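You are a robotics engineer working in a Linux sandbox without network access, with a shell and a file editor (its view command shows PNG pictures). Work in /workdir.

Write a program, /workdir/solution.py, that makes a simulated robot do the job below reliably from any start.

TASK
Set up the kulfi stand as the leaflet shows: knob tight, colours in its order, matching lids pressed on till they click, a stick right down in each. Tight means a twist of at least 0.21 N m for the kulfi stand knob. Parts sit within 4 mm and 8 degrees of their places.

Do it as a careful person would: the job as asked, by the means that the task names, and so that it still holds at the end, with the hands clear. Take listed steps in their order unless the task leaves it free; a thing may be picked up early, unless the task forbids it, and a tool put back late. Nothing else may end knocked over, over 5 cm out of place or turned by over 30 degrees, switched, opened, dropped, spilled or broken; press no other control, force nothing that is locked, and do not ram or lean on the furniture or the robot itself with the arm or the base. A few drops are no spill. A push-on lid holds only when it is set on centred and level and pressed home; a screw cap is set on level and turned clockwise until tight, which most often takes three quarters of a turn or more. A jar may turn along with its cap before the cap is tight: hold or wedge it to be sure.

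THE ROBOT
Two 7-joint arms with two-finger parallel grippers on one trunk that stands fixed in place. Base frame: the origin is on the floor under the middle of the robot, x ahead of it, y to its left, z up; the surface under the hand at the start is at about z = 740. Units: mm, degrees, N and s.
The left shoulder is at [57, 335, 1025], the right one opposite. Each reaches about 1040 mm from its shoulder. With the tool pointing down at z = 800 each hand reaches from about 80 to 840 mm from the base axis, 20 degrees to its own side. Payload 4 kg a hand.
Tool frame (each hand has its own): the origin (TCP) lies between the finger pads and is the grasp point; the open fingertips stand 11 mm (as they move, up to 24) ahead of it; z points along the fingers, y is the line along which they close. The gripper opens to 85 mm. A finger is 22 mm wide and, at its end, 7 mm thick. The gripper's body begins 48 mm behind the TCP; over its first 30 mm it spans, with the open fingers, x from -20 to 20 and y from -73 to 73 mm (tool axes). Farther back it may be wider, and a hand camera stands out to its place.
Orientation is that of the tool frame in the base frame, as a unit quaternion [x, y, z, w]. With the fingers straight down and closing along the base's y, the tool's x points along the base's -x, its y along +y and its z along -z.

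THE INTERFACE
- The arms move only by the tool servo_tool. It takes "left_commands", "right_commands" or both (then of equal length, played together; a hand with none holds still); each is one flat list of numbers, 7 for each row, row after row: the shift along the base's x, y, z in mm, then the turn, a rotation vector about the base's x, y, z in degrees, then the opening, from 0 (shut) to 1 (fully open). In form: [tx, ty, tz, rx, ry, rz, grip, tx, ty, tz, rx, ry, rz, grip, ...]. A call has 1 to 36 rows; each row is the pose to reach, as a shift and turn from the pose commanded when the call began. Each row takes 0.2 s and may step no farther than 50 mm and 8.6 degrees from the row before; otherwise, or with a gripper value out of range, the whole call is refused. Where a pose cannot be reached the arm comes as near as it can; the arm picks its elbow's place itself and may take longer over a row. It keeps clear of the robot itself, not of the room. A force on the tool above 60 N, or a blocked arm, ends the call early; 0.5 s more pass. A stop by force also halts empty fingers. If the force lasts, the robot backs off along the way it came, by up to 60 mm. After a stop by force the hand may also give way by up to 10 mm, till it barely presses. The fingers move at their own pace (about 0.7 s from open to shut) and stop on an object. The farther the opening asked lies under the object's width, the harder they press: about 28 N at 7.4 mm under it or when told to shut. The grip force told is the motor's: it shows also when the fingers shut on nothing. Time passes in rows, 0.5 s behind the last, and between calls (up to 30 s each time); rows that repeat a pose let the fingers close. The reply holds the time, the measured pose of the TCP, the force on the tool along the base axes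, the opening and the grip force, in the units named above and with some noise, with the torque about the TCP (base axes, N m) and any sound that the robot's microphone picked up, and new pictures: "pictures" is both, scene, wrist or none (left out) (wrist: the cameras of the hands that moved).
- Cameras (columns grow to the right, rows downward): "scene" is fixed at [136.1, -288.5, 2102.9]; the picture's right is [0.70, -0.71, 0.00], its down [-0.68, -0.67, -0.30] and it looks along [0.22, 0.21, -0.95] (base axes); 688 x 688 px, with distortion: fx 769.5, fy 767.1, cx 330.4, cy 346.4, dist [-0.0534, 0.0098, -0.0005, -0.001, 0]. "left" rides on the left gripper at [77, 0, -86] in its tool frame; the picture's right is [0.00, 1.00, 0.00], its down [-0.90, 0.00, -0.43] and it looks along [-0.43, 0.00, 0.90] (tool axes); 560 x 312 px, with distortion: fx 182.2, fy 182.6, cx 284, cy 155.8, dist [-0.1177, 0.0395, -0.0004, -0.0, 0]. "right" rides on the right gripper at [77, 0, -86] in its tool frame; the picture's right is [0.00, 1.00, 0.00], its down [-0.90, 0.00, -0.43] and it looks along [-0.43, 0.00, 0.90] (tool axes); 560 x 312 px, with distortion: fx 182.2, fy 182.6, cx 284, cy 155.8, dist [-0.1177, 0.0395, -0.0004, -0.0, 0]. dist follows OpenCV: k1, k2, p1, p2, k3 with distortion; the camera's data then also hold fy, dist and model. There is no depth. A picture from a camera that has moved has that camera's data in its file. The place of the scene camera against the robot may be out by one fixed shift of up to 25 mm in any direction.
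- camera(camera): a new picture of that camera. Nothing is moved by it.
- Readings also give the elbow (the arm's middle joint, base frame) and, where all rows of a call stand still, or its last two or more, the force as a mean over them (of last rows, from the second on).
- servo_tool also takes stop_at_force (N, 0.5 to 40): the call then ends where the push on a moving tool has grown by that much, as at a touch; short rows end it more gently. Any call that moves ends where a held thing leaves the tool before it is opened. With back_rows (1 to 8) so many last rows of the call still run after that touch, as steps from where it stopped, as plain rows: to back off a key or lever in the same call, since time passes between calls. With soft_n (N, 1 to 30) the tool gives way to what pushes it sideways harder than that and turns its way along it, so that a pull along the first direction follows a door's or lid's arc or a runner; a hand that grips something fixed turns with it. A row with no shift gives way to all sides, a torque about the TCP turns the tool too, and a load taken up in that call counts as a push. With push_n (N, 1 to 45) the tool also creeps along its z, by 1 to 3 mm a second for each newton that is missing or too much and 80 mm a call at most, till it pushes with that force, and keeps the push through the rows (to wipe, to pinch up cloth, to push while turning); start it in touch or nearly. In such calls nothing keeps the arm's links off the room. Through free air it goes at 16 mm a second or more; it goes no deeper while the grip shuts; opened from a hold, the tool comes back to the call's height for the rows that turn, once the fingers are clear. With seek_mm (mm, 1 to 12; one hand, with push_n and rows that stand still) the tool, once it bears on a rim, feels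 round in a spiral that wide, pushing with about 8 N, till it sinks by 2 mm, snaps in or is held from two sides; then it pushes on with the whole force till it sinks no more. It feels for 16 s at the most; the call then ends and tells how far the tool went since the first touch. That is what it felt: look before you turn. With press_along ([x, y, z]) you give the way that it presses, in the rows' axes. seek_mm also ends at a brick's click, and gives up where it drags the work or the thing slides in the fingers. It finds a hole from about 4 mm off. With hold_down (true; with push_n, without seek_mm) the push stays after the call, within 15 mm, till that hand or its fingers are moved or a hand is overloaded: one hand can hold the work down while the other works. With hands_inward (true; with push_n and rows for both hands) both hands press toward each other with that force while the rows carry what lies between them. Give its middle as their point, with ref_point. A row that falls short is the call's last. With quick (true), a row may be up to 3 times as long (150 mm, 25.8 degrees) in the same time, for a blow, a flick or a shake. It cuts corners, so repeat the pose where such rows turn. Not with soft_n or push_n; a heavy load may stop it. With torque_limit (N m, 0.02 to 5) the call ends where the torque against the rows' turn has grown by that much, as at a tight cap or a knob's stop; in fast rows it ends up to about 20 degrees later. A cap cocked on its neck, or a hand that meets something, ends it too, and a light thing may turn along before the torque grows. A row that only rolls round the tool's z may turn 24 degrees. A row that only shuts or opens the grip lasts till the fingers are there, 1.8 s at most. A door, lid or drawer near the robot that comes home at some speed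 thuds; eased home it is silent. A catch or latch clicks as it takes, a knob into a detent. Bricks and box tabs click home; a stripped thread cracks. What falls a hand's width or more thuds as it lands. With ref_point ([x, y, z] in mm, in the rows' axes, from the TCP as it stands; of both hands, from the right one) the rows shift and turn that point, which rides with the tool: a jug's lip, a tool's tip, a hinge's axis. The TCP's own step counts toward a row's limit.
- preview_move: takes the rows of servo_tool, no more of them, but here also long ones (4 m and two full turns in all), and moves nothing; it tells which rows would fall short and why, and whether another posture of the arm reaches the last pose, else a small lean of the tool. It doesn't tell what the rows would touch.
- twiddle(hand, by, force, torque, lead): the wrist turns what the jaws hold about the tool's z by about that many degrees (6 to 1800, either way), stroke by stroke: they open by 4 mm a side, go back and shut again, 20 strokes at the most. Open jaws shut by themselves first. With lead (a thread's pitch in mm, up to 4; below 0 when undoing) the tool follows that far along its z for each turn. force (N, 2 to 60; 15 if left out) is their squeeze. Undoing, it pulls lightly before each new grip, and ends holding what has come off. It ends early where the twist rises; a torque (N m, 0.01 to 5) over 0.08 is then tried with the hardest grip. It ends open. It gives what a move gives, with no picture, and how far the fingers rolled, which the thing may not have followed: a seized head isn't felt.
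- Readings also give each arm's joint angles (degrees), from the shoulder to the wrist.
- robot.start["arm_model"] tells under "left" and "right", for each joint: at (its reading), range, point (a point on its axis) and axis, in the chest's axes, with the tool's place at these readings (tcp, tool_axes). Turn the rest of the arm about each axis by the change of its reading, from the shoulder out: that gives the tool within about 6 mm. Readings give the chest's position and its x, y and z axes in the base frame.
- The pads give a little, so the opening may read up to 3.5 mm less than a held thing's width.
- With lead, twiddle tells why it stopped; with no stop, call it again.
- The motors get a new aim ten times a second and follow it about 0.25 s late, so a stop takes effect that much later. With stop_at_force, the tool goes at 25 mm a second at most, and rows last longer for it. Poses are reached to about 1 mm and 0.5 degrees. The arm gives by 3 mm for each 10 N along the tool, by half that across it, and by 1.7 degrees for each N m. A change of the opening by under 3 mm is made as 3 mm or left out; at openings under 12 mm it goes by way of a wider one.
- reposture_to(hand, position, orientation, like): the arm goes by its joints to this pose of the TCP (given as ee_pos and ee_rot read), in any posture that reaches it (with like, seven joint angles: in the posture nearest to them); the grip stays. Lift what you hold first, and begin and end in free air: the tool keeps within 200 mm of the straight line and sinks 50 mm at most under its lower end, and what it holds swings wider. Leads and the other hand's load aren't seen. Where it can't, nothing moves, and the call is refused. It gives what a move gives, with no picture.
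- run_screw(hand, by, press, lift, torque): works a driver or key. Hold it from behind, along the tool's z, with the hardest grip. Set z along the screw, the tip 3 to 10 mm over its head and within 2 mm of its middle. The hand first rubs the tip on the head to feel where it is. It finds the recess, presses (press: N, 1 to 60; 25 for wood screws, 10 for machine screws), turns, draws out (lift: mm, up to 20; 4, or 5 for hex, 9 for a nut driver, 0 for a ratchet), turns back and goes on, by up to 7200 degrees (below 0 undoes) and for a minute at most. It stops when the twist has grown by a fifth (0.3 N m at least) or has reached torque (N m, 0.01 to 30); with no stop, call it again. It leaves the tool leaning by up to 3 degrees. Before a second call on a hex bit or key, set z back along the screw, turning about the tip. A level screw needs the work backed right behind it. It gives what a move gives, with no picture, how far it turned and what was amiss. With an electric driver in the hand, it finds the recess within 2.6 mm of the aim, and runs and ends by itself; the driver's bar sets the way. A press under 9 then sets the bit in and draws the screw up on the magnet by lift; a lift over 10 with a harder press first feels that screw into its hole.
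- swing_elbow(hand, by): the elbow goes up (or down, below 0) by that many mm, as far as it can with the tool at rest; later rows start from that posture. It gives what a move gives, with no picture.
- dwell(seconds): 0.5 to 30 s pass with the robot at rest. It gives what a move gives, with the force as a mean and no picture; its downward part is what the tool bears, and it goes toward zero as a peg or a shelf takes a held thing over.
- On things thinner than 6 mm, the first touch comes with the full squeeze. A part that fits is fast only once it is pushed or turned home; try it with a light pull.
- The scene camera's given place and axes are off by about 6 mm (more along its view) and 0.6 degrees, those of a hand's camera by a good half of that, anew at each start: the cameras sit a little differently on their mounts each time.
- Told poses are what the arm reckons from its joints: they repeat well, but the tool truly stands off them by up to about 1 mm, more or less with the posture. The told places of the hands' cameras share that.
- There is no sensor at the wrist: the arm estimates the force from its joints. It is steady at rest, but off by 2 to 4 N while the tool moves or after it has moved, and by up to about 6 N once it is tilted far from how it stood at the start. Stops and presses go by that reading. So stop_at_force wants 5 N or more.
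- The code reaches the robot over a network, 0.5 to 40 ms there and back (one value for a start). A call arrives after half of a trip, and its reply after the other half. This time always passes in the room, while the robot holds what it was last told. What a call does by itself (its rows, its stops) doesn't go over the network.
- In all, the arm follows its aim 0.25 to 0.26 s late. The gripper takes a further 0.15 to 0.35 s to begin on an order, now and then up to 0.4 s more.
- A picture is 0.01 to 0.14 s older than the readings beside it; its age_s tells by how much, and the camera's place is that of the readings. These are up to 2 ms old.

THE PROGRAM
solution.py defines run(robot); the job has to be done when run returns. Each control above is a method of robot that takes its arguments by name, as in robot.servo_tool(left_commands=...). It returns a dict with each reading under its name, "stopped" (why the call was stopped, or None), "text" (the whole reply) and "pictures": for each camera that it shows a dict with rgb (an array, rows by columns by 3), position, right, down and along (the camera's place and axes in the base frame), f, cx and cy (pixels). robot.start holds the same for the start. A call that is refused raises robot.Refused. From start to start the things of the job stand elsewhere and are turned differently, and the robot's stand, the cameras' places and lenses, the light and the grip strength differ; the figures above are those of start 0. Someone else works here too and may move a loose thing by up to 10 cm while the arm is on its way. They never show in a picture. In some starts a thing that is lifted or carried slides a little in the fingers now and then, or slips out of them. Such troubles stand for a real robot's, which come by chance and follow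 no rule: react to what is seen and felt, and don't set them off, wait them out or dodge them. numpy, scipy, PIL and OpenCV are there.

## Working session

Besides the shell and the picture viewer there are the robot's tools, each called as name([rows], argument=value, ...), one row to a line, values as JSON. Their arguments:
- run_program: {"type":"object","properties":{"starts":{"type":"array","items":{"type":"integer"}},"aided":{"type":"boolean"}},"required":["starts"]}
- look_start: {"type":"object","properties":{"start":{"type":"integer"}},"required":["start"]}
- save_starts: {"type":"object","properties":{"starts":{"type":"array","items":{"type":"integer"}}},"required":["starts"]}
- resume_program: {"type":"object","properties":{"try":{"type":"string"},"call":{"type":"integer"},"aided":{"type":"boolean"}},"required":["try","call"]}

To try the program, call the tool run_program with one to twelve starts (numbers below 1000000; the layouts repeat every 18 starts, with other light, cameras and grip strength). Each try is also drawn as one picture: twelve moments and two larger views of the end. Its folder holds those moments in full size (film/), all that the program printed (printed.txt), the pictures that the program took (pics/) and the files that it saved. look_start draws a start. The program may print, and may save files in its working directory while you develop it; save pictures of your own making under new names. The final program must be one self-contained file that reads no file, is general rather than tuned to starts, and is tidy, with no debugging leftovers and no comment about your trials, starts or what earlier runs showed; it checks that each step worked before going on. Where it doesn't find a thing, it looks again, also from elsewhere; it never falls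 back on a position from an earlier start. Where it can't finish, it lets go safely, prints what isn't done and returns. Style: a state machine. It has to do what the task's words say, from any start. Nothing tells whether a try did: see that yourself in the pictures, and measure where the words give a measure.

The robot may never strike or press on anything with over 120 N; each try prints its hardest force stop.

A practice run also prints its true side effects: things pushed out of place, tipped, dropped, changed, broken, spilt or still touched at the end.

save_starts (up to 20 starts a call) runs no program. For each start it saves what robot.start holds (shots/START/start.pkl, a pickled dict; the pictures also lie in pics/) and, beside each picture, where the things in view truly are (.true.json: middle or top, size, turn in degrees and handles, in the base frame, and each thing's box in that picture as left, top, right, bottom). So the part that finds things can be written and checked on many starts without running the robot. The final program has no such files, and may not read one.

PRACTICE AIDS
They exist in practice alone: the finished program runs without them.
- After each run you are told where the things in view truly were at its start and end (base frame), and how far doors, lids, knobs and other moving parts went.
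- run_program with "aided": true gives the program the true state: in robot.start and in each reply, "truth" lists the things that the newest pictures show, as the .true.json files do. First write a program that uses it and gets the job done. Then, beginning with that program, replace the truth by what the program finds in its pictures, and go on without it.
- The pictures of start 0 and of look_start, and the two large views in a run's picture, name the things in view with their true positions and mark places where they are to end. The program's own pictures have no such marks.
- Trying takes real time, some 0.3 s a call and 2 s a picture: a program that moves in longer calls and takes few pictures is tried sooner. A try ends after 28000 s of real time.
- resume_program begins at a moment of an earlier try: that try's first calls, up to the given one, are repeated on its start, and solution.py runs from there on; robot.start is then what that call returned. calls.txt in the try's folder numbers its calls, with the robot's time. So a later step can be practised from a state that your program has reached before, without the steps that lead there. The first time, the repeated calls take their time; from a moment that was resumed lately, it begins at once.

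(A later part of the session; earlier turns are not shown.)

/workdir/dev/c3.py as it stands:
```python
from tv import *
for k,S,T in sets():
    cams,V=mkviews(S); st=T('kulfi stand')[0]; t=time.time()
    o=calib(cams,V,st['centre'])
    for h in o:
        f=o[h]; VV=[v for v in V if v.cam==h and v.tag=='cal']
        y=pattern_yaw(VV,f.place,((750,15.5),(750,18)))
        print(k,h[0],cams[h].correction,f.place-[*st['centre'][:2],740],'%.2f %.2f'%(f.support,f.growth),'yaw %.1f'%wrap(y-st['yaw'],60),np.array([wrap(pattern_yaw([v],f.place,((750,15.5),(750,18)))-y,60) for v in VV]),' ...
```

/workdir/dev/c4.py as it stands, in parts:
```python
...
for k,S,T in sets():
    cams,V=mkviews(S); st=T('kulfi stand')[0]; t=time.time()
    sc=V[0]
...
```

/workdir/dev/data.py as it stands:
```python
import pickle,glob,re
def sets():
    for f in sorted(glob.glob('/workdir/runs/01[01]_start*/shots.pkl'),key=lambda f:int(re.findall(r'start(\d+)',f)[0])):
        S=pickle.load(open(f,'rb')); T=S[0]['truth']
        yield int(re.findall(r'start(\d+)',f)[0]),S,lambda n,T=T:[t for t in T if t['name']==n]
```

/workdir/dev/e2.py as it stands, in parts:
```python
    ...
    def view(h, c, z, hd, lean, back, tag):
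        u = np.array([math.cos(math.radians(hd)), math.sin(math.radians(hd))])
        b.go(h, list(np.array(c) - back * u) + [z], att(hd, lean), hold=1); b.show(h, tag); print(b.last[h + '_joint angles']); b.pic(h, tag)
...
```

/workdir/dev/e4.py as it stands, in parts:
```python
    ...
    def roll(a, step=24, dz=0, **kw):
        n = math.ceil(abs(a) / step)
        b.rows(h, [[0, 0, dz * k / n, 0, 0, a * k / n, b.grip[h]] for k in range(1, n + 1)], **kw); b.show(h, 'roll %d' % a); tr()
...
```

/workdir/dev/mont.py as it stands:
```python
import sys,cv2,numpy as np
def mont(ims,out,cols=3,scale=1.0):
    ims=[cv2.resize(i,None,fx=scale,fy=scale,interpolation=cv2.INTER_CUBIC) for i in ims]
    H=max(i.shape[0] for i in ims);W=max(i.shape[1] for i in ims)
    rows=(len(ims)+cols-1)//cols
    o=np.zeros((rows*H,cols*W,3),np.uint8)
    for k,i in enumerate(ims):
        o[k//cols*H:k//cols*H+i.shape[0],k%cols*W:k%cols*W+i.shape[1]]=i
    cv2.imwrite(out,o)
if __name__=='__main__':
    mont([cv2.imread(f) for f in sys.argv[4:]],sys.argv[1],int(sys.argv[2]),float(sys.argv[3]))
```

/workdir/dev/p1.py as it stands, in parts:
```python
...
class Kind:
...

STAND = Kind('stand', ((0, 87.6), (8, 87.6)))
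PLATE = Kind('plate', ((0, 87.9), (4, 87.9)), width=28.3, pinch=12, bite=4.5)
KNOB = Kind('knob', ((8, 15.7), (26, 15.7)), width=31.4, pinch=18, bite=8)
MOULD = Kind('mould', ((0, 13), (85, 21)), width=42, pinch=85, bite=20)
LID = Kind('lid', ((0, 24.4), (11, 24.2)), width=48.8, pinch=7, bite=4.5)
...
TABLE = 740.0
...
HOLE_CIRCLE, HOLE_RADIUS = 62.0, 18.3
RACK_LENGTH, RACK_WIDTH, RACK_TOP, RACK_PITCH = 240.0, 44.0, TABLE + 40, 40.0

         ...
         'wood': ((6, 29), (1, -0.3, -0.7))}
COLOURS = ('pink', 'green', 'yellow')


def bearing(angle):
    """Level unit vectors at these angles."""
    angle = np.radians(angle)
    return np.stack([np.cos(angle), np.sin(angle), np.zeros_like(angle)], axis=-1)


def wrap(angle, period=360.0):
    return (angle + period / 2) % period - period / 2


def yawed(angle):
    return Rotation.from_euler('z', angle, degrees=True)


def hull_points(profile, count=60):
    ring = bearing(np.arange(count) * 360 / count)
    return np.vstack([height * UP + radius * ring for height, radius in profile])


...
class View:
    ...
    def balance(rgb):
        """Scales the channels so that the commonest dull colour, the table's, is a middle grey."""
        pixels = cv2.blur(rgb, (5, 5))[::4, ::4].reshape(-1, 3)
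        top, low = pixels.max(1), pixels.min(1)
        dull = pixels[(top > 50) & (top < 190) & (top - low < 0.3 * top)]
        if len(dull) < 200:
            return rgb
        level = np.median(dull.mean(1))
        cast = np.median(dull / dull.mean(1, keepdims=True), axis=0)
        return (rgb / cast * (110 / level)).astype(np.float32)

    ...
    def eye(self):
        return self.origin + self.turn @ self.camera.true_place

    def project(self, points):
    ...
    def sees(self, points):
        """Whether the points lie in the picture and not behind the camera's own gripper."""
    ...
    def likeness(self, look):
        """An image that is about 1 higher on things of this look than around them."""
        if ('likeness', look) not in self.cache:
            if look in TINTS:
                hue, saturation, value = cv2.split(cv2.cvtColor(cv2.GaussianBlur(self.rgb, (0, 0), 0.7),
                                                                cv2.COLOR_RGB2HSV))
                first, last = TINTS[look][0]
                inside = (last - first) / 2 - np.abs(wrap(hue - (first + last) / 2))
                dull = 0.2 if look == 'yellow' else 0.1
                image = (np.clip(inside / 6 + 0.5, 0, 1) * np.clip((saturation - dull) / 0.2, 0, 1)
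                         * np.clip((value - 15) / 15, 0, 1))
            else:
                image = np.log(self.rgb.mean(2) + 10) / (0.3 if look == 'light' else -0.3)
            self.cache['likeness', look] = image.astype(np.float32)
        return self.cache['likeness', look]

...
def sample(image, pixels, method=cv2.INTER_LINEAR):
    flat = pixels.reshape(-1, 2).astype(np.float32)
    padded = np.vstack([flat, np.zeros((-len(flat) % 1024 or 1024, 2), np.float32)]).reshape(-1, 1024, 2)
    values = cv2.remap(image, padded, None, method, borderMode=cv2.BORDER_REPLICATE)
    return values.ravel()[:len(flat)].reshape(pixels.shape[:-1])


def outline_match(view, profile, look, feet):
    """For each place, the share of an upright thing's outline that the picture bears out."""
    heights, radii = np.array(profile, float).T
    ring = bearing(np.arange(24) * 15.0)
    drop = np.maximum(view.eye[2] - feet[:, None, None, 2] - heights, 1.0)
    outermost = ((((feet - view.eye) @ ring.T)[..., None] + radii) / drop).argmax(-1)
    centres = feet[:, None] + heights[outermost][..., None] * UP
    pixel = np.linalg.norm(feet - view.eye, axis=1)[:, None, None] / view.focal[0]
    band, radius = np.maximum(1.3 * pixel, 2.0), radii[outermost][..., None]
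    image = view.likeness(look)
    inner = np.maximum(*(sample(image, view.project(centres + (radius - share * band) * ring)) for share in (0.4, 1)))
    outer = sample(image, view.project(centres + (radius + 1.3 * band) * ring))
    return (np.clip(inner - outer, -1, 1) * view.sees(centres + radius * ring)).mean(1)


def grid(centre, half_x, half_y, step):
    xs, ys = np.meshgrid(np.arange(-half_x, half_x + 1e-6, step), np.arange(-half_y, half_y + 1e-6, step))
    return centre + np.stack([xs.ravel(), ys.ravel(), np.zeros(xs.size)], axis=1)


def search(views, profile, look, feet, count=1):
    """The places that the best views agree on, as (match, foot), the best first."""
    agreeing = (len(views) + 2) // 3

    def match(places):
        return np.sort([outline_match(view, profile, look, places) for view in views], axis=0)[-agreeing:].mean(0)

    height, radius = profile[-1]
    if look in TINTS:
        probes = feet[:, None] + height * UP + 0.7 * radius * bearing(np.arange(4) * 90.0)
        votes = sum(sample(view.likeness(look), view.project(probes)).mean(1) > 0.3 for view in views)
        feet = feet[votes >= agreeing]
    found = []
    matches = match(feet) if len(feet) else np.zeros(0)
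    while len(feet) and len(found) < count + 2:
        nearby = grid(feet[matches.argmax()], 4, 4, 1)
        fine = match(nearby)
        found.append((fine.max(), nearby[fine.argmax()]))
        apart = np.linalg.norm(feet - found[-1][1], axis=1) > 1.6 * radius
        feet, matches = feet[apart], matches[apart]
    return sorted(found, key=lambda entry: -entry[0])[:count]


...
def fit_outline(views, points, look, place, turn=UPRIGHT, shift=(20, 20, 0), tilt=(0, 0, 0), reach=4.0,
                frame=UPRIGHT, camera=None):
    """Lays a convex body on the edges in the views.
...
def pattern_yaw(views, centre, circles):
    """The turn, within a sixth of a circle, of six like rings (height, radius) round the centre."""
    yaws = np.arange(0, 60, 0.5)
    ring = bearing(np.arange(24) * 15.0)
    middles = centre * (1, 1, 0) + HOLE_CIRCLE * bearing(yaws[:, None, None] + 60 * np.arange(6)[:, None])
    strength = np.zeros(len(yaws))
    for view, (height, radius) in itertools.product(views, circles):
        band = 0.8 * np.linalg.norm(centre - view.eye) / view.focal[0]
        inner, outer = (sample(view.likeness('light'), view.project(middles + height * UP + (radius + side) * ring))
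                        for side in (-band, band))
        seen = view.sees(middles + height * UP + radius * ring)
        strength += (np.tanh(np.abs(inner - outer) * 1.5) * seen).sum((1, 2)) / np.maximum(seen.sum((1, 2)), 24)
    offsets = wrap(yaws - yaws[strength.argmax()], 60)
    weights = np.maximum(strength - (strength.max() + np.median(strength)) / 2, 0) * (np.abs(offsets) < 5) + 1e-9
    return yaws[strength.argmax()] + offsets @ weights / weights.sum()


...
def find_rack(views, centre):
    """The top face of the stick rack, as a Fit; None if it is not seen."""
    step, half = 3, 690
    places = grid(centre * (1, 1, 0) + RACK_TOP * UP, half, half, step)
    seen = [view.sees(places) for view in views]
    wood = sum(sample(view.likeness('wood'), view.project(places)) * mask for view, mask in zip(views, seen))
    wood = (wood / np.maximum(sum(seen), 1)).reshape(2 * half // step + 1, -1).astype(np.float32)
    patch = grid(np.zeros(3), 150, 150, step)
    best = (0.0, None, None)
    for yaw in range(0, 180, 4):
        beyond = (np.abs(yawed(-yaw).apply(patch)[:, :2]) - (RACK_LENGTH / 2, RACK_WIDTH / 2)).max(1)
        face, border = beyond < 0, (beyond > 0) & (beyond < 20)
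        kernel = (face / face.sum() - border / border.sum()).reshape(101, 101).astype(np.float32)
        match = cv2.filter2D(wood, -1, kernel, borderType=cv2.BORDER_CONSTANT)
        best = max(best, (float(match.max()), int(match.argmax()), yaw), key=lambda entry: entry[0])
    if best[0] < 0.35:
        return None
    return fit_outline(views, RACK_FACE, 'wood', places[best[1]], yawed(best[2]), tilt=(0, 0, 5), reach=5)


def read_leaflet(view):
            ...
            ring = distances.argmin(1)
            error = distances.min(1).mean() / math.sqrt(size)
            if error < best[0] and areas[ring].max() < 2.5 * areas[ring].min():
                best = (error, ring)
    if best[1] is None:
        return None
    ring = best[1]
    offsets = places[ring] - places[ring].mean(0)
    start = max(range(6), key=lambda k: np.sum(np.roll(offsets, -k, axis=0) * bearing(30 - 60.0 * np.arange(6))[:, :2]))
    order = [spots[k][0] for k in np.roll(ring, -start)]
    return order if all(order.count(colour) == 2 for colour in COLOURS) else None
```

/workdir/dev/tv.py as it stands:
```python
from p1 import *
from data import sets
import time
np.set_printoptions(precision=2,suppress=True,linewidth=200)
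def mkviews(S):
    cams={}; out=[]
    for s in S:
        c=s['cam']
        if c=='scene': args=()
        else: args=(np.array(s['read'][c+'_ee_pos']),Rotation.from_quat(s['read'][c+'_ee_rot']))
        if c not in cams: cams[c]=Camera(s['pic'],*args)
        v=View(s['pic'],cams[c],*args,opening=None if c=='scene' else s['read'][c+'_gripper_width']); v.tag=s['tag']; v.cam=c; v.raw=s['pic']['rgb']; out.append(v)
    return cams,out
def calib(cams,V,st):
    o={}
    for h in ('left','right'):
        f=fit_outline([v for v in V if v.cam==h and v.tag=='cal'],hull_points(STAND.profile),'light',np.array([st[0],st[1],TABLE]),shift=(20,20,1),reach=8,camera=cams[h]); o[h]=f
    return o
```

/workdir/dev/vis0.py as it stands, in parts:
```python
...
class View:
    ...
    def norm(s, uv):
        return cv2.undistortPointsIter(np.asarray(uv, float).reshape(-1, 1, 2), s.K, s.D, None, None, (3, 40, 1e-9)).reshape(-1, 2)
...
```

```bash
cd /workdir/dev; python3 - <<'E'
s=open('p1.py').read()
s=s.replace('''    """For each place, the share of an upright thing's outline that the picture bears out."""''','''    """For each place, the shares of an upright thing's outline that are borne out and that are in view."""''')
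s=s.replace('''    return (np.clip(inner - outer, -1, 1) * view.sees(centres + radius * ring)).mean(1)''','''    seen = view.sees(centres + radius * ring)
    return np.array([(np.clip(inner - outer, -1, 1) * seen).mean(1), seen.mean(1)])''')
s=s.replace('''    """The places that the best views agree on, as (match, foot), the best first."""
    agreeing = (len(views) + 2) // 3

    def match(places):
        return np.sort([outline_match(view, profile, look, places) for view in views], axis=0)[-agreeing:].mean(0)
''','''    """The places that the views agree on, as (match, foot), the best first."""
    def match(places):
        borne_out, in_view = sum(outline_match(view, profile, look, places) for view in views)
        return borne_out / np.maximum(in_view, 0.5 + 0.25 * len(views))
''')
s=s.replace("feet = feet[votes >= agreeing]","feet = feet[votes >= (len(views) + 2) // 3]")
s=s.replace("STAND = Kind('stand', ((0, 87.6), (8, 87.6)))","STAND = Kind('stand', ((8, 87.6),))")
s=s.replace("PLATE = Kind('plate', ((0, 87.9), (4, 87.9)),","PLATE = Kind('plate', ((4, 87.9),),")
open('p1.py','w').write(s)
s=open('c4.py').read()
s=s.replace("    cams,V=mkviews(S);","    if k<4: continue\n    cams,V=mkviews(S);")
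open('c4.py','w').write(s)
E
cat > c5.py <<'E'
from tv import *
from mont import mont
ims=[]
for k,S,T in sets():
    if k not in (7,9,13,16): continue
    cams,V=mkviews(S); o=calib(cams,V,T('kulfi stand')[0]['centre']); ss=T('kulfi stick'); c=np.mean([s['centre'] for s in ss],0); c[2]=780
    for v in V:
        if v.tag in('rack','stick'):
            G=grid(np.zeros(3),150,45,1/3.); P=c+yawed(ss[0]['yaw']).apply(G); uv=v.project(P)
            im=np.dstack([sample(v.rgb[...,i].copy(),uv,cv2.INTER_CUBIC) for i in (2,1,0)]).reshape(271,-1,3).clip(0,255).astype(np.uint8)
            for x in range(-140,141,20): cv2.line(im,(450+3*x,0),(450+3*x,20),(0,255,0),1)
            for y in range(-40,41,10): cv2.line(im,(0,135+3*y),(20,135+3*y),(0,255,0),1)
            ims.append(im)
mont(ims,'../v/a.png',2)
E
python3 c5.py; python3 c4.py | cut -c1-210
```

```text
4 scene [10.  4.] [7. 4.] hand [-0.88  0.96] [-0.05  0.61] [-10.69  -3.43  -0.75   0.05   0.07  -0.49] 1.1s
    mould  p 0.93(2) 0.84(2) 0.30(285) g 0.80(2) 0.54(1) 0.34(152) y 0.92(2) 0.83(3) 0.39(234)
    lid  p 0.87 0.87 0.34 g 0.89 0.72 0.32 y 0.96 0.92 0.34
    knob 0.85(2) 0.75(724) 0.64(432) 0.60(698) 3.8s
    rack [-1.59  1.35] -0.2 0.36 0.83 4.3s leaflet [('pa', 'pgypgy'), ('su', 'ypgypg'), ('su', 'pgypgy'), ('ca', 'pgypgy'), ('ca', 'pgypgy'), ('su', 'pgypgy'), ('su', 'pgypgy'), ('ca', 'pgypgy'), ('ra', 'pgypgy
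5 scene [20. -6.] [22. -2.] hand [-0.1   0.25] [-0.38  0.42] [-13.6    2.26 -14.9   -0.05   0.25   0.26] 0.9s
    mould  p 0.92(2) 0.78(2) 0.39(401) g 0.78(2) 0.74(2) 0.26(801) y 0.78(2) 0.67(1) 0.34(458)
    lid  p 0.94 0.87 0.38 g 0.85 0.74 0.36 y 0.92 0.85 0.47
    knob 0.92(1) 0.67(492) 0.60(479) 0.53(505) 4.0s
    rack [-0.49  2.93] -0.1 0.43 1.02 4.4s leaflet [('pa', 'pgypgy'), ('su', 'pgypgy'), ('su', 'pgypgy'), ('ca', 'pgypgy'), ('su', 'pgypgy'), ('su', 'pgypgy'), ('ca', 'pgypgy'), ('ra', 'pgypgy'), ('st', 'pgypgy
7 scene [-14. -16.] [-12. -17.] hand [-0.63  0.57] [0.87 0.71] [11.19 12.   -4.24  0.05 -0.11  0.22] 1.0s
    mould  p 0.91(2) 0.85(2) 0.31(355) g 0.86(2) 0.66(3) 0.41(469) y 0.87(1) 0.62(3) 0.40(262)
    lid  p 0.96 0.94 0.30 g 0.98 0.88 0.42 y 0.97 0.90 0.34
    knob 0.98(1) 0.78(479) 0.59(551) 0.51(614) 3.7s
    rack [-2.79  1.96] -0.1 0.48 1.36 4.1s leaflet [('pa', 'pgypgy'), ('ca', 'pgypgy'), ('ca', 'pgypgy'), ('ca', 'pgypgy')] 4.4s
8 scene [-2. 18.] [-2. 20.] hand [1.54 1.5 ] [2.36 1.2 ] [  6.06 -10.22  -9.38  -0.32   0.02   0.1 ] 1.0s
    mould  p 0.69(3) 0.61(3) 0.41(264) g 0.68(1) 0.66(3) 0.38(319) y 0.86(4) 0.84(2) 0.43(345)
    lid  p 0.90 0.88 0.26 g 0.77 0.75 0.29 y 0.93 0.91 0.43
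    knob 0.97(3) 0.69(490) 0.69(475) 0.51(408) 3.6s
    rack [-17.5    4.58] 1.6 0.22 -0.04 4.0s leaflet [('pa', 'pgypgy'), ('ca', 'pgypgy'), ('st', 'pgypgy')] 4.2s
9 scene [ 2. -5.] [ 3. -3.] hand [-0.69 -0.48] [-0.16 -0.09] [-1.    0.88 -7.08  0.03  0.05 -0.12] 1.1s
    mould  p 0.85(3) 0.83(3) 0.31(200) g 0.82(2) 0.77(2) 0.36(271) y 0.91(2) 0.86(3) 0.41(402)
    lid  p 0.94 0.90 0.35 g 0.91 0.90 0.27 y 0.97 0.95 0.33
    knob 0.69(1) 0.60(490) 0.59(659) 0.56(362) 3.7s
    rack [-1.49 -0.61] 0.6 0.47 1.29 4.2s leaflet [('pa', 'pgypgy'), ('su', 'pgypgy'), ('ca', 'pgypgy'), ('su', 'pgypgy'), ('su', 'pgypgy'), ('ca', 'pgypgy'), ('st', 'pgypgy')] 4.4s
10 scene [  4. -10.] [ 0. -6.] hand [-0.14 -0.18] [ 0.5  -0.24] [-1.72  4.88 -7.97  0.22 -0.03 -0.85] 1.1s
    mould  p 0.89(1) 0.78(0) 0.40(188) g 0.85(1) 0.76(2) 0.55(300) y 0.89(2) 0.77(1) 0.41(281)
    lid  p 0.95 0.86 0.33 g 0.90 0.86 0.32 y 0.97 0.96 0.33
    knob 0.92(1) 0.56(389) 0.55(416) 0.55(104) 3.8s
    rack [-2.01  0.1 ] 0.2 0.39 1.31 4.2s leaflet [('pa', 'pgypgy'), ('su', 'pgypgy'), ('ca', 'pgypgy'), ('su', 'pgypgy'), ('ca', 'pgypgy'), ('ca', 'pgypgy')] 4.4s
11 scene [19. -6.] [21. -4.] hand [ 0.66 -0.42] [ 1.6  -0.27] [-13.2    3.05  -7.69  -0.05   0.22   0.25] 1.1s
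    mould  p 0.93(2) 0.92(1) 0.39(309) g 0.87(1) 0.66(1) 0.36(761) y 0.98(0) 0.95(2) 0.36(240)
    lid  p 0.94 0.91 0.35 g 0.93 0.80 0.41 y 0.97 0.91 0.36
    knob 0.96(2) 0.81(611) 0.65(640) 0.64(408) 3.7s
    rack [-4.26 -0.95] -0.6 0.48 0.19 4.1s leaflet [('pa', 'pgypgy'), ('ca', 'pgypgy'), ('ca', 'pgypgy'), ('su', 'pgypgy'), ('ca', 'pgypgy'), ('st', 'pgypgy')] 4.4s
12 scene [10.  9.] [12. 10.] hand [0.09 0.16] [-1.26 -0.32] [ -4.98  -5.75 -12.82  -0.27   0.15   0.46] 1.1s
    mould  p 0.88(2) 0.74(2) 0.26(258) g 0.69(4) 0.62(1) 0.36(362) y 0.90(2) 0.81(3) 0.29(358)
    lid  p 0.80 0.75 0.36 g 0.73 0.63 0.30 y 0.83 0.77 0.39
    knob 0.86(2) 0.65(313) 0.54(429) 0.51(420) 4.0s
    rack [1.33 0.08] 0.4 0.37 0.64 4.4s leaflet [('pa', 'pgypgy'), ('su', 'pgypgy'), ('ca', 'pgypgy'), ('su', 'pgypgy'), ('su', 'pgypgy'), ('ca', 'pgypgy')] 4.7s
13 scene [ 24. -12.] [ 26. -12.] hand [-1.44 -1.  ] [-0.66 -0.71] [-18.77   5.76   0.06  -0.1    0.32   0.47] 1.0s
    mould  p 0.92(1) 0.83(2) 0.27(300) g 0.69(1) 0.69(3) 0.28(94) y 0.89(1) 0.85(1) 0.33(461)
    lid  p 0.87 0.87 0.43 g 0.91 0.89 0.25 y 0.94 0.85 0.27
    knob 0.89(2) 0.57(420) 0.56(425) 0.55(343) 3.7s
    rack [-0.49  0.15] -0.5 0.46 1.04 4.1s leaflet [('pa', 'pgypgy'), ('su', 'pgypgy'), ('su', 'pgypgy'), ('su', 'pgypgy'), ('ca', 'pgypgy'), ('st', 'pgypgy')] 4.3s
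14 scene [-6. 11.] [-6. 13.] hand [-0.58  0.03] [-0.53 -0.06] [ 10.12  -2.6  -12.41  -0.28   0.02  -0.07] 1.0s
    mould  p 0.77(3) 0.56(0) 0.36(226) g 0.70(1) 0.67(1) 0.41(477) y 0.95(0) 0.94(1) 0.29(389)
    lid  p 0.89 0.83 0.28 g 0.92 0.90 0.29 y 0.94 0.94 0.36
    knob 0.90(1) 0.79(614) 0.67(446) 0.64(404) 3.4s
    rack [-20.47   5.25] 0.3 0.35 0.09 3.8s leaflet [('pa', 'pgypgy'), ('ca', 'pgypgy'), ('ca', 'pgypgy'), ('ca', 'pgypgy'), ('ca', 'pgypgy'), ('st', 'pgypgy')] 4.0s
16 scene [17. 14.] [16. 17.] hand [-0.24  0.42] [-0.55  0.6 ] [ -9.17 -11.93  -9.87  -0.18   0.2   -0.08] 0.9s
    mould  p 0.94(1) 0.94(1) 0.27(297) g 0.78(1) 0.75(1) 0.39(381) y 0.93(0) 0.77(0) 0.32(302)
    lid  p 0.94 0.94 0.33 g 0.95 0.95 0.28 y 0.93 0.91 0.27
    knob 0.62(2) 0.59(550) 0.58(489) 0.55(199) 3.3s
    rack [0.12 3.44] 0.2 0.53 1.37 3.7s leaflet [('pa', 'pgypgy'), ('su', 'pgypgy'), ('ca', 'pgypgy'), ('ca', 'pgypgy'), ('su', 'pgypgy'), ('su', 'pgypgy'), ('ca', 'pgypgy'), ('st', 'pgypgy')] 3.9s
17 scene [-8. -8.] [-8. -7.] hand [-0.06 -1.44] [ 0.49 -2.19] [ 6.3   1.92 -4.48  0.05 -0.06 -0.03] 1.0s
    mould  p 0.83(1) 0.57(1) 0.39(300) g 0.70(1) 0.62(0) 0.41(531) y 0.88(0) 0.80(1) 0.42(295)
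    lid  p 0.89 0.89 0.27 g 0.88 0.80 0.31 y 0.97 0.94 0.34
    knob 0.95(2) 0.80(440) 0.70(459) 0.55(714) 3.4s
    rack [-1.29 -2.89] 0.1 0.61 1.45 3.8s leaflet [('pa', 'pgypgy'), ('ca', 'pgypgy'), ('ca', 'pgypgy')] 4.0s
```

View /workdir/v/a.png

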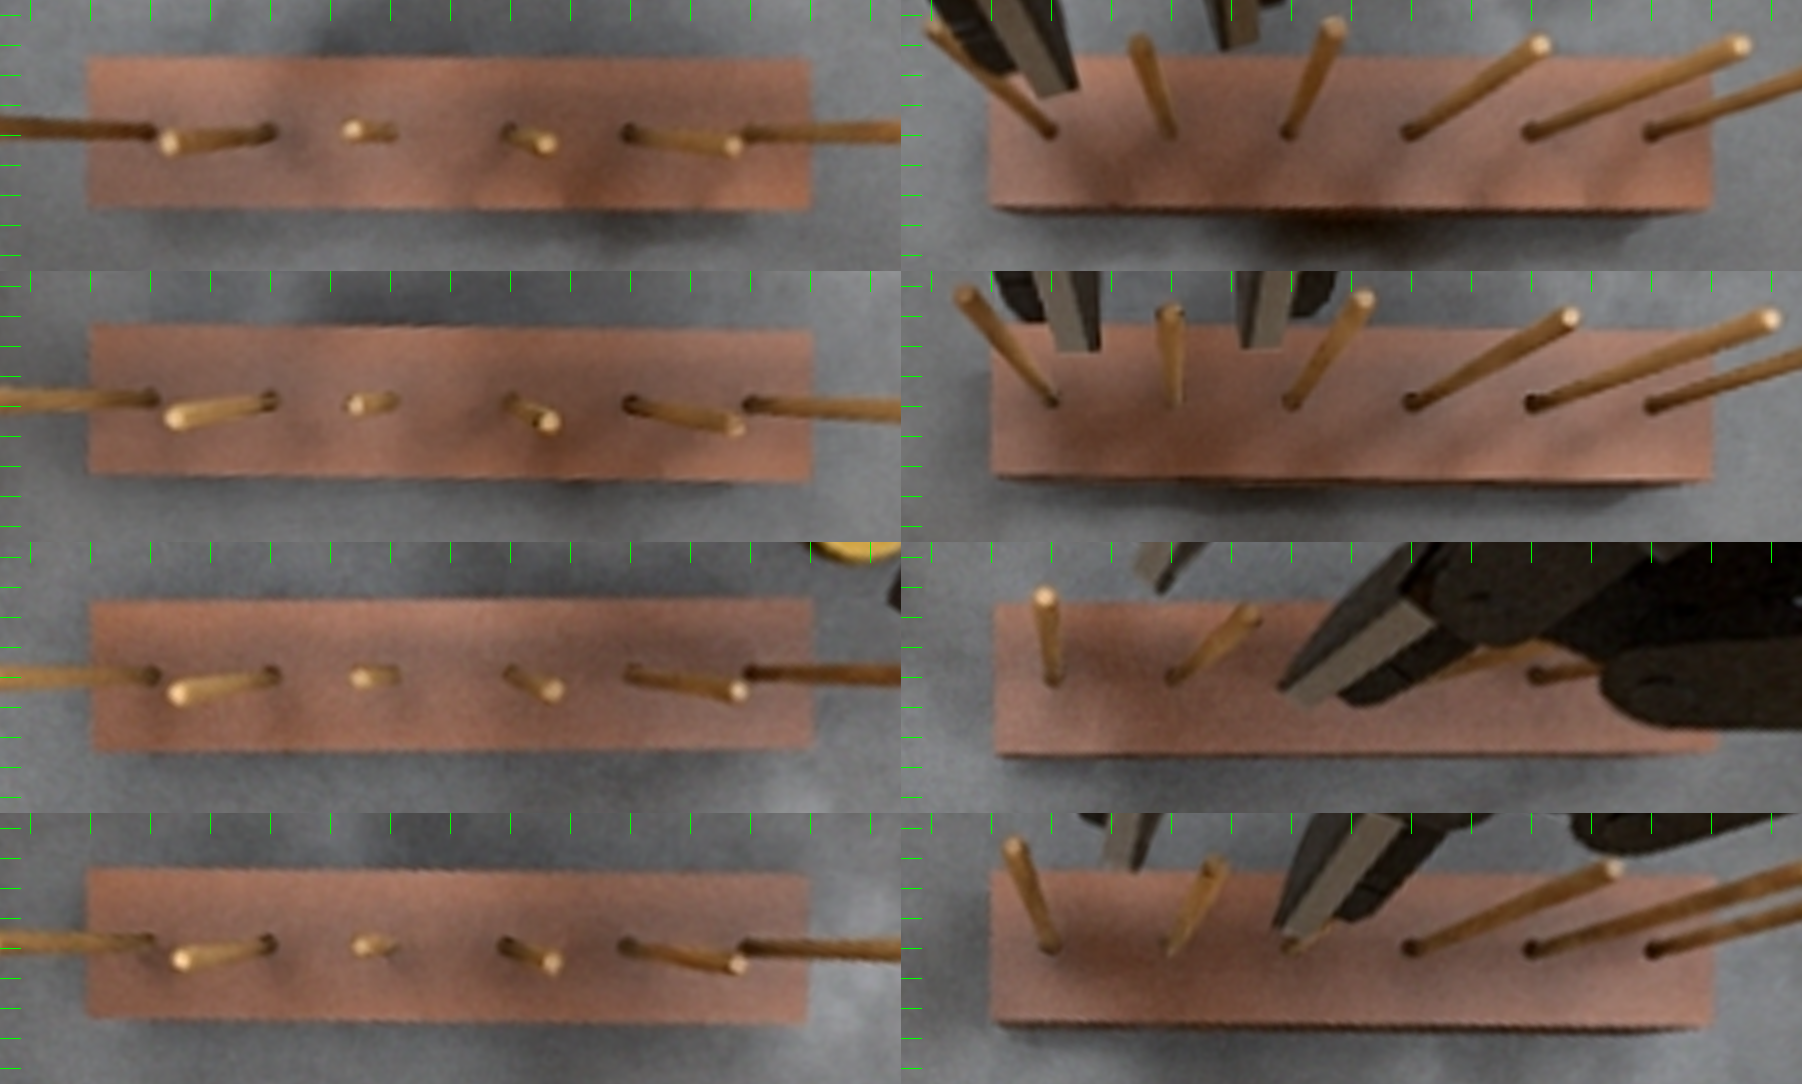

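```bash
cd /workdir/dev; python3 - <<'E'
s=open('p1.py').read()
s=s.replace("240.0, 44.0,","240.0, 50.0,")
s=s.replace("image = np.log(self.rgb.mean(2) + 10) / (0.3","image = np.log((self.rgb.mean(2) + 10) / (TABLE_GREY + 10)) / (0.3")
s=s.replace("(110 / level)","(TABLE_GREY / level)").replace("COLOURS = ('pink', 'green', 'yellow')","COLOURS = ('pink', 'green', 'yellow')\nTABLE_GREY = 110")
s=s.replace("""An image that is about 1 higher on things of this look than around them.""","""An image that is about 1 or more on things of this look, and about 0 on the table.""")
s=s.replace("    outer = sample(image, view.project(centres + (radius + 1.3 * band) * ring))\n","    outer = sample(image, view.project(centres + (radius + 1.3 * band) * ring))\n    if look == 'dark':\n        outer = np.maximum(outer, -outer - 1)\n")
s=s.replace("""    start = max(range(6), key=lambda k: np.sum(np.roll(offsets, -k, axis=0) * bearing(30 - 60.0 * np.arange(6))[:, :2]))
    order = [spots[k][0] for k in np.roll(ring, -start)]""","""    rightmost = np.argmin(offsets[:, 1] / np.linalg.norm(offsets, axis=1))
    order = tuple(spots[k][0] for k in np.roll(ring, 2 - rightmost))""")
s=s.replace("""    wood = sum(sample(view.likeness('wood'), view.project(places)) * mask for view, mask in zip(views, seen))""","""    lit = [view.likeness('wood') * np.clip(view.likeness('light') + 1.7, 0, 1) for view in views]
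    wood = sum(sample(image, view.project(places)) * mask for view, image, mask in zip(views, lit, seen))""")
s=s.replace("""    weights = np.maximum(strength - (strength.max() + np.median(strength)) / 2, 0) * (np.abs(offsets) < 5) + 1e-9""","""    weights = np.maximum(strength - 0.3 * strength.max() - 0.7 * np.median(strength), 0) * (np.abs(offsets) < 8) + 1e-9""")
open('p1.py','w').write(s)
E
python3 c4.py | grep -E "knob|rack" | sed "s/'//g; s/, pgypgy//g" | cut -c1-150; python3 c3.py | awk '{for(i=1;i<=NF;i++) if($i=="yaw") printf "%s ",$(i+1)}'
```

```text
    knob 0.82(2) 0.74(725) 0.55(698) 0.50(260) 3.4s
    rack [-2.02  2.19] -0.5 0.59 0.55 3.7s leaflet [(pa), (su), (su), (ca), (ca), (su), (su), (ca), (ra), (st)] 3.9s
    knob 0.90(1) 0.52(704) 0.52(73) 0.50(66) 3.4s
    rack [-0.96  1.5 ] -0.1 0.60 0.32 3.7s leaflet [(pa), (su), (su), (ca), (su), (su), (ca), (ra), (st)] 3.9s
    knob 0.96(1) 0.51(615) 0.45(442) 0.43(356) 3.5s
    rack [-1.78  0.05] -0.0 0.80 0.34 3.9s leaflet [(pa), (ca), (ca), (ca)] 4.1s
    knob 0.95(2) 0.48(408) 0.47(386) 0.46(558) 3.4s
    rack [-0.26  1.59] -0.0 0.67 0.16 3.7s leaflet [(pa), (ca), (st)] 3.9s
    knob 0.59(1) 0.59(659) 0.51(397) 0.49(358) 3.7s
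    rack [-1.76  0.2 ] 0.6 0.72 0.30 4.1s leaflet [(pa), (su), (ca), (su), (su), (ca), (st)] 4.3s
    knob 0.91(1) 0.49(102) 0.47(321) 0.44(179) 3.7s
    rack [-1.31 -0.56] 0.3 0.68 0.57 4.2s leaflet [(pa), (su), (ca), (su), (ca), (ca)] 4.4s
    knob 0.96(2) 0.81(611) 0.65(640) 0.54(585) 3.6s
    rack [-1.   -0.57] -0.5 0.82 0.30 4.1s leaflet [(pa), (ca), (ca), (su), (ca), (st)] 4.4s
    knob 0.86(2) 0.58(316) 0.49(101) 0.46(128) 3.6s
    rack [-0.19 -1.6 ] 0.5 0.39 0.29 4.1s leaflet [(pa), (su), (ca), (su), (su), (ca)] 4.3s
    knob 0.89(2) 0.52(194) 0.47(176) 0.45(340) 3.6s
    rack [-2.02  0.46] -0.5 0.72 0.48 4.0s leaflet [(pa), (su), (su), (su), (ca), (st)] 4.2s
    knob 0.88(1) 0.79(614) 0.46(306) 0.43(232) 3.4s
    rack [-1.39  0.29] 0.1 0.63 0.17 3.9s leaflet [(pa), (ca), (ca), (ca), (ca), (st)] 4.1s
    knob 0.62(2) 0.51(472) 0.49(44) 0.48(88) 3.5s
    rack [-0.71  1.56] 0.2 0.74 0.42 4.0s leaflet [(pa), (su), (ca), (ca), (su), (su), (ca), (st)] 4.2s
    knob 0.84(2) 0.55(714) 0.51(690) 0.43(665) 3.3s
    rack [-1.31 -0.99] 0.2 0.84 0.30 3.7s leaflet [(pa), (ca), (ca)] 3.9s
0.3 0.5 0.2 0.5 0.6 0.6 -0.4 0.4 0.2 0.8 -0.1 -0.2 -0.3 -0.0 0.1 -0.1 -0.4 0.1 -0.4 -0.1 -0.1 -0.2 -0.7 0.5 -0.2 -0.1 0.8 0.8 0.4 0.6 -0.4 -0.3 
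```

```bash
cd /workdir/dev; cat > c6.py <<'E'
from tv import *
N={'knob':(KNOB,'kulfi stand knob'),'mould':(MOULD,'filled kulfi mould'),'lid':(LID,'kulfi mould lid'),'plate':(PLATE,'holed kulfi plate')}
for k,S,T in sets():
    if k<4: continue
    cams,V=mkviews(S); st=T('kulfi stand')[0]; o=calib(cams,V,st['centre'])
    W=[v for v in V if v.tag=='survey']
    G=grid(o['left'].place*(1,0,1),300,620,4)
    for n in('kulfi stand','holed kulfi plate'): G=G[np.linalg.norm(G[:,:2]-T(n)[0]['centre'][:2],axis=1)>100]
    print(k,[(round(m,2),(p-o['left'].place*(1,0,1))[:2].round()) for m,p in search(W,KNOB.profile,'dark',G,3)])
    s=''
    for v in V:
        if v.tag in N:
            K,n=N[v.tag]; t=min(T(n),key=lambda t:np.linalg.norm(t['centre'][:2]-v.eye[:2])); c=np.array([*t['centre'][:2],TABLE])
            looks={'knob':['dark'],'plate':['light']}.get(v.tag,COLOURS)
            G=grid(c,120,120,3); G=G[np.linalg.norm(G[:,:2]-st['centre'][:2],axis=1)>100]
            r=sorted([(m,p,l) for l in looks for m,p in search([v],K.profile,l,G,2)],key=lambda e:np.linalg.norm(e[1]-c))
            m,p,l=r[0]; f=fit_outline([v],hull_points(K.profile),l,p)
            s+='\n   %s %s m%.2f/%.2f sup %.2f g %.2f '%(v.tag,v.cam[0],m,max([e[0] for e in r[1:]]+[0]),f.support,f.growth)+str(f.place[:2]-c[:2])
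            if K is PLATE: s+=' yaw %.1f'%wrap(pattern_yaw([v],f.place,((744,18.3),))-t['yaw'],60)
            if K in(MOULD,LID):
                K2=LID if K is MOULD else MOULD; m,p=search([v],K2.profile,l,grid(c,20,20,3),1)[0]; f=fit_outline([v],hull_points(K2.profile),l,p); s+=' | other m%.2f sup %.2f g %.2f'%(m,f.support,f.growth)
    print(s[1:])
E
python3 c6.py | head -72
```

```text
4 [(np.float64(0.86), array([-254., -621.])), (np.float64(0.78), array([-181.,  103.])), (np.float64(0.68), array([-92., 341.]))]
   knob l m0.97/0.52 sup 1.00 g -0.01 [-0.53 -0.31]
   plate l m1.00/0.18 sup 1.00 g -0.30 [-0.22 -1.51] yaw -0.4
   mould l m1.00/0.88 sup 1.00 g -0.06 [ 0.21 -1.11] | other m0.39 sup 0.26 g 0.13
   mould l m1.00/0.98 sup 1.00 g 0.04 [-0.02 -2.31] | other m0.34 sup 0.23 g 0.06
   knob r m1.00/0.57 sup 1.00 g 0.11 [-0.13  1.38]
   lid r m0.83/0.96 sup 1.00 g 0.48 [0.96 0.32] | other m0.36 sup 0.22 g -0.10
5 [(np.float64(0.88), array([-181.,  118.])), (np.float64(0.78), array([-201.,  330.])), (np.float64(0.77), array([-173.,  187.]))]
   knob l m0.94/0.67 sup 1.00 g -0.02 [0.87 0.09]
   plate l m1.00/0.17 sup 1.00 g -0.09 [0.52 0.1 ] yaw 0.2
   mould l m0.95/0.75 sup 1.00 g -0.05 [-0.13 -0.18] | other m0.36 sup 0.26 g 0.18
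   mould l m1.00/0.65 sup 1.00 g 0.12 [-0.08  0.07] | other m0.35 sup 0.23 g 0.12
   knob r m1.00/0.66 sup 1.00 g 0.09 [0.47 0.25]
   lid r m0.85/0.00 sup 1.00 g 0.32 [0.23 0.59] | other m0.35 sup 0.21 g -0.10
7 [(np.float64(0.95), array([-205.,   -3.])), (np.float64(0.61), array([-261., -557.])), (np.float64(0.57), array([-264., -607.]))]
   knob l m1.00/0.57 sup 0.95 g 0.08 [-0.75  0.  ]
   plate l m1.00/0.18 sup 1.00 g 0.02 [ 0.2  -0.58] yaw 0.1
   mould l m1.00/0.96 sup 1.00 g 0.14 [ 0.26 -0.47] | other m0.38 sup 0.24 g 0.25
   mould l m1.00/0.20 sup 1.00 g 0.24 [ 0.27 -1.05] | other m0.37 sup 0.24 g 0.10
   knob r m1.00/0.57 sup 1.00 g 0.08 [-0.57 -0.12]
   lid r m0.94/0.99 sup 1.00 g 0.29 [-0.22  0.37] | other m0.37 sup 0.21 g -0.09
8 [(np.float64(0.94), array([-211.,  -30.])), (np.float64(0.57), array([-255., -608.])), (np.float64(0.55), array([-253., -584.]))]
   knob l m0.99/0.55 sup 1.00 g 0.19 [0.81 0.32]
   plate l m1.00/0.24 sup 1.00 g 0.46 [1.02 1.03] yaw -0.3
   mould l m1.00/0.77 sup 1.00 g 0.38 [-0.06 -0.74] | other m0.37 sup 0.24 g 0.11
   mould l m1.00/0.83 sup 0.97 g 0.59 [0.63 0.33] | other m0.38 sup 0.24 g 0.10
   knob r m1.00/0.58 sup 1.00 g 0.05 [ 1.92 -0.7 ]
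   lid r m0.99/0.19 sup 1.00 g 0.15 [ 0.38 -2.49] | other m0.36 sup 0.19 g -0.11
9 [(np.float64(0.83), array([-198.,  220.])), (np.float64(0.61), array([-282.,  510.])), (np.float64(0.61), array([-283.,   -1.]))]
   knob l m1.00/0.64 sup 1.00 g 0.08 [-0.14 -0.21]
   plate l m1.00/0.24 sup 1.00 g 0.11 [ 0.11 -0.33] yaw 0.2
   mould l m1.00/0.22 sup 1.00 g 0.13 [ 0.27 -0.01] | other m0.37 sup 0.23 g 0.12
   mould l m1.00/0.94 sup 1.00 g 0.21 [-0.25 -0.54] | other m0.37 sup 0.23 g 0.09
   knob r m1.00/0.56 sup 1.00 g 0.06 [-0.09 -0.42]
   lid r m0.99/0.99 sup 1.00 g 0.12 [-0.66  0.31] | other m0.38 sup 0.22 g -0.11
10 [(np.float64(0.9), array([-141.,   10.])), (np.float64(0.58), array([-166.,  -92.])), (np.float64(0.49), array([-160., -167.]))]
   knob l m0.99/0.85 sup 1.00 g 0.10 [0.03 0.59]
   plate l m1.00/0.27 sup 1.00 g 0.20 [0.16 0.04] yaw 0.0
   mould l m1.00/0.22 sup 1.00 g 0.27 [-0.59 -0.08] | other m0.37 sup 0.24 g 0.12
   mould l m1.00/0.96 sup 1.00 g 0.42 [-0.16 -0.56] | other m0.36 sup 0.26 g 0.10
   knob r m1.00/0.82 sup 0.97 g 0.06 [-0.66  0.82]
   lid r m0.99/0.99 sup 1.00 g 0.11 [-0.35  1.09] | other m0.36 sup 0.21 g -0.11
11 [(np.float64(0.95), array([-156.,   38.])), (np.float64(0.78), array([-259., -564.])), (np.float64(0.66), array([-238.,  290.]))]
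   knob l m1.00/0.59 sup 0.97 g 0.04 [ 0.66 -0.01]
   plate l m1.00/0.22 sup 1.00 g 0.15 [0.05 0.47] yaw -0.1
   mould l m1.00/0.84 sup 1.00 g 0.20 [-0.17  0.09] | other m0.36 sup 0.25 g 0.13
   mould l m1.00/0.98 sup 1.00 g 0.35 [-0.87  0.61] | other m0.36 sup 0.23 g 0.10
   knob r m1.00/0.61 sup 0.97 g 0.04 [0.42 0.59]
   lid r m0.96/0.79 sup 1.00 g 0.18 [0.6  0.42] | other m0.35 sup 0.18 g -0.07
12 [(np.float64(0.82), array([-163.,  -24.])), (np.float64(0.8), array([-201.,  289.])), (np.float64(0.62), array([-234.,  -44.]))]
   knob l m1.00/0.75 sup 0.98 g 0.02 [-0.27  1.12]
   plate l m1.00/0.27 sup 1.00 g -0.12 [-1.3  -0.27] yaw -0.2
   mould l m1.00/0.92 sup 1.00 g -0.02 [0.42 2.06] | other m0.37 sup 0.26 g 0.10
   mould l m0.99/0.97 sup 0.97 g 0.18 [-0.82  1.5 ] | other m0.37 sup 0.26 g 0.11
   knob r m1.00/0.67 sup 1.00 g -0.00 [ 0.9  -0.63]
   lid r m0.99/0.99 sup 1.00 g 0.12 [ 0.88 -0.46] | other m0.35 sup 0.18 g -0.09
13 [(np.float64(0.85), array([-137., -128.])), (np.float64(0.71), array([-258.,    2.])), (np.float64(0.58), array([-152., -318.]))]
   knob l m0.98/0.62 sup 0.88 g 0.15 [0.21 0.21]
   plate l m1.00/0.20 sup 1.00 g 0.15 [ 0.54 -0.86] yaw -0.0
   mould l m1.00/0.86 sup 1.00 g 0.15 [-0.15 -0.5 ] | other m0.38 sup 0.23 g 0.15
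   mould l m1.00/0.00 sup 1.00 g 0.40 [ 0.23 -0.95] | other m0.36 sup 0.27 g 0.11
   knob r m1.00/0.62 sup 1.00 g 0.08 [ 0.4  -0.65]
   lid r m0.99/0.92 sup 1.00 g 0.13 [-0.22 -0.83] | other m0.38 sup 0.22 g -0.11
14 [(np.float64(0.91), array([-300., -624.])), (np.float64(0.86), array([-149.,  -30.])), (np.float64(0.67), array([-294., -604.]))]
   knob l m1.00/0.27 sup 1.00 g -0.02 [0.51 0.18]
   plate l m1.00/0.18 sup 1.00 g 0.03 [-0.1   0.77] yaw 0.7
   mould l m1.00/0.91 sup 1.00 g 0.07 [-0.28  0.83] | other m0.38 sup 0.23 g 0.13
   mould l m1.00/0.95 sup 1.00 g 0.31 [0.12 0.2 ] | other m0.33 sup 0.22 g 0.10
   knob r m1.00/0.54 sup 0.97 g 0.09 [-0.85  0.05]
   lid r m0.83/0.55 sup 1.00 g 0.32 [-1.58  0.93] | other m0.35 sup 0.20 g -0.08
16 [(np.float64(0.75), array([-279.,    2.])), (np.float64(0.64), array([-192.,  215.])), (np.float64(0.58), array([-279.,  -59.]))]
   knob l m1.00/0.58 sup 1.00 g 0.07 [-0.51  0.15]
```

```bash
cd /workdir/dev; sed -n 1,60p e5.py | head -50; ls ../runs/011_start4/pics | head -5; head -12 ../runs/011_start4/calls.txt | cut -c1-160; python3 - <<'E'
import pickle
S=pickle.load(open('../runs/011_start4/shots.pkl','rb'))
print({k:v for k,v in S[5]['read'].items() if k not in('truth','text')})
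E
```

```text
import time
def run(robot):
    b = Bot(robot); S = np.array([561.65, -73.9])
    T0 = time.time()
    def tr(c):
        print('   wall %.1f' % (time.time() - T0), [(t['name'][-5:], t['centre'], t['yaw'], t['tilt'], t['foot_top_z']) for t in b.last['truth'] if np.hypot(t['centre'][0] - c[0], t['centre'][1] - c[1]) < 70])
    h = 'right'
    b.setgrip(h, 50); b.to(h, list(S) + [950]); b.to(h, [420, -400, 980], 0)
    H = list(S + 62 * np.array([math.cos(math.radians(26)), math.sin(math.radians(26))]))
    h = 'left'; M = [567.7, 60.0]
    b.to(h, M + [900], 0, g=60/85); b.pic(h, 'mould')
    b.to(h, M + [826], 0); b.setgrip(h, 0); b.show(h, 'grip'); b.pic(h, 'mould held')
    b.to(h, M + [930], 0); b.show(h, 'lift'); b.pic(h, 'mould held')
    b.to(h, H + [930], -64); b.to(h, H + [895], -64); b.pic(h, 'mould over'); tr(H)
    b.rel(h, [0, 0, -65], n=10, stop_at_force=6); b.show(h, 'down'); b.pic(h, 'mould in'); tr(H)
    b.setgrip(h, 54); b.to(h, H + [900], -64); b.pic(h, 'mould done'); tr(H)
    b.to(h, [380, 520, 1020], 30)
    h = 'right'; L = [444.8, -291.3]
    b.to(h, L + [830], 0, g=64/85); b.pic(h, 'lid')
    b.to(h, L + [764], 0); b.setgrip(h, 0); b.show(h, 'grip'); b.pic(h, 'lid held')
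    b.to(h, L + [900], 0); b.pic(h, 'lid held')
    b.to(h, H + [900], 116); b.pic(h, 'lid over'); b.to(h, H + [868], 116, fine=True); b.pic(h, 'lid over'); tr(H)
    b.rel(h, [0, 0, -24], n=8, stop_at_force=5); b.show(h, 'touch'); tr(H)
    for i in range(6):
        b.rel(h, [0, 0, -2], n=1); b.show(h, 'press'); tr(H)
        if 'heard' in b.last or b.last[h + '_ft_force'][2] > 35: break
    b.pic(h, 'lid on')
    b.rel(h, [0, 0, b.last[h + '_ft_force'][2] * .3]); b.show(h, 'unload')
    b.setgrip(h, 60); b.to(h, H + [900], 116); b.pic(h, 'lid done'); tr(H)
    K = [696.5, -296.5]
    b.to(h, K + [920], 16, g=24/85); b.pic(h, 'stick')
    b.to(h, K + [879], 16); b.pic(h, 'stick'); b.setgrip(h, 0); b.show(h, 'grip'); b.pic(h, 'stick held')
    b.to(h, K + [1000], 16); b.show(h, 'lift'); b.pic(h, 'stick held')
    b.to(h, H + [1000], 16); b.pic(h, 'stick over'); b.to(h, H + [980], 16, fine=True); b.pic(h, 'stick over'); tr(H)
    b.rel(h, [0, 0, -105], n=20, stop_at_force=6); b.show(h, 'down'); b.pic(h, 'stick in'); tr(H)
    for i in range(4):
        b.rel(h, [0, 0, -2], n=1); b.show(h, 'press'); tr(H)
    b.rel(h, [0, 0, b.last[h + '_ft_force'][2] * .3]); b.show(h, 'unload')
    b.setgrip(h, 24); b.to(h, H + [950], 16); b.pic(h, 'stick done'); tr(H)
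    b.save()
000_left.json
000_left.png
000_right.json
000_right.png
000_scene.json
1 7.6 s reposture_to
2 14.6 s reposture_to
3 14.7 s camera
4 14.7 s camera
5 17.3 s servo_tool
6 17.4 s camera
7 19.3 s servo_tool
8 19.3 s camera
9 20.6 s servo_tool
10 20.6 s camera
11 24.5 s servo_tool
12 24.5 s camera
{'stopped': None, 'time': 27.4, 'left_ee_pos': [505.4, 90.4, 915.2], 'left_ee_rot': [0.968, -0.249, 0.001, 0.002], 'left_ft_force': [0.5, -1.5, -0.2], 'left_moment': [0.2, 0.06, 0.02], 'left_gripper_width': 85.2, 'left_gripper_force': 0.1, 'left_joint angles': [6.7, 38.3, -36.3, 85.0, 23.9, 64.4, -18.6], 'left_elbow': [317.0, 305.9, 1356.8], 'right_ee_pos': [379.9, -560.2, 1020.1], 'right_ee_rot': [0.966, -0.259, -0.001, 0.001], 'right_ft_force': [1.0, 0.2, 0.8], 'right_moment': [-0.2, 0.08, -0.02], 'right_gripper_width': 85.2, 'right_gripper_force': 0.1, 'right_joint angles': [-9.3, 14.5, 33.9, 96.8, -8.3, 71.4, 15.0], 'right_elbow': [165.9, -354.2, 1430.9], "left joints allow a turn about the tool's z of": [220.0, -220.0], 'chest position': [0.2, -0.0, 1024.8], 'chest axes': [[1.0, 0.0, -0.0001], [0.0, 1.0, 0.0], [0.0001, 0.0, 1.0]]}
```

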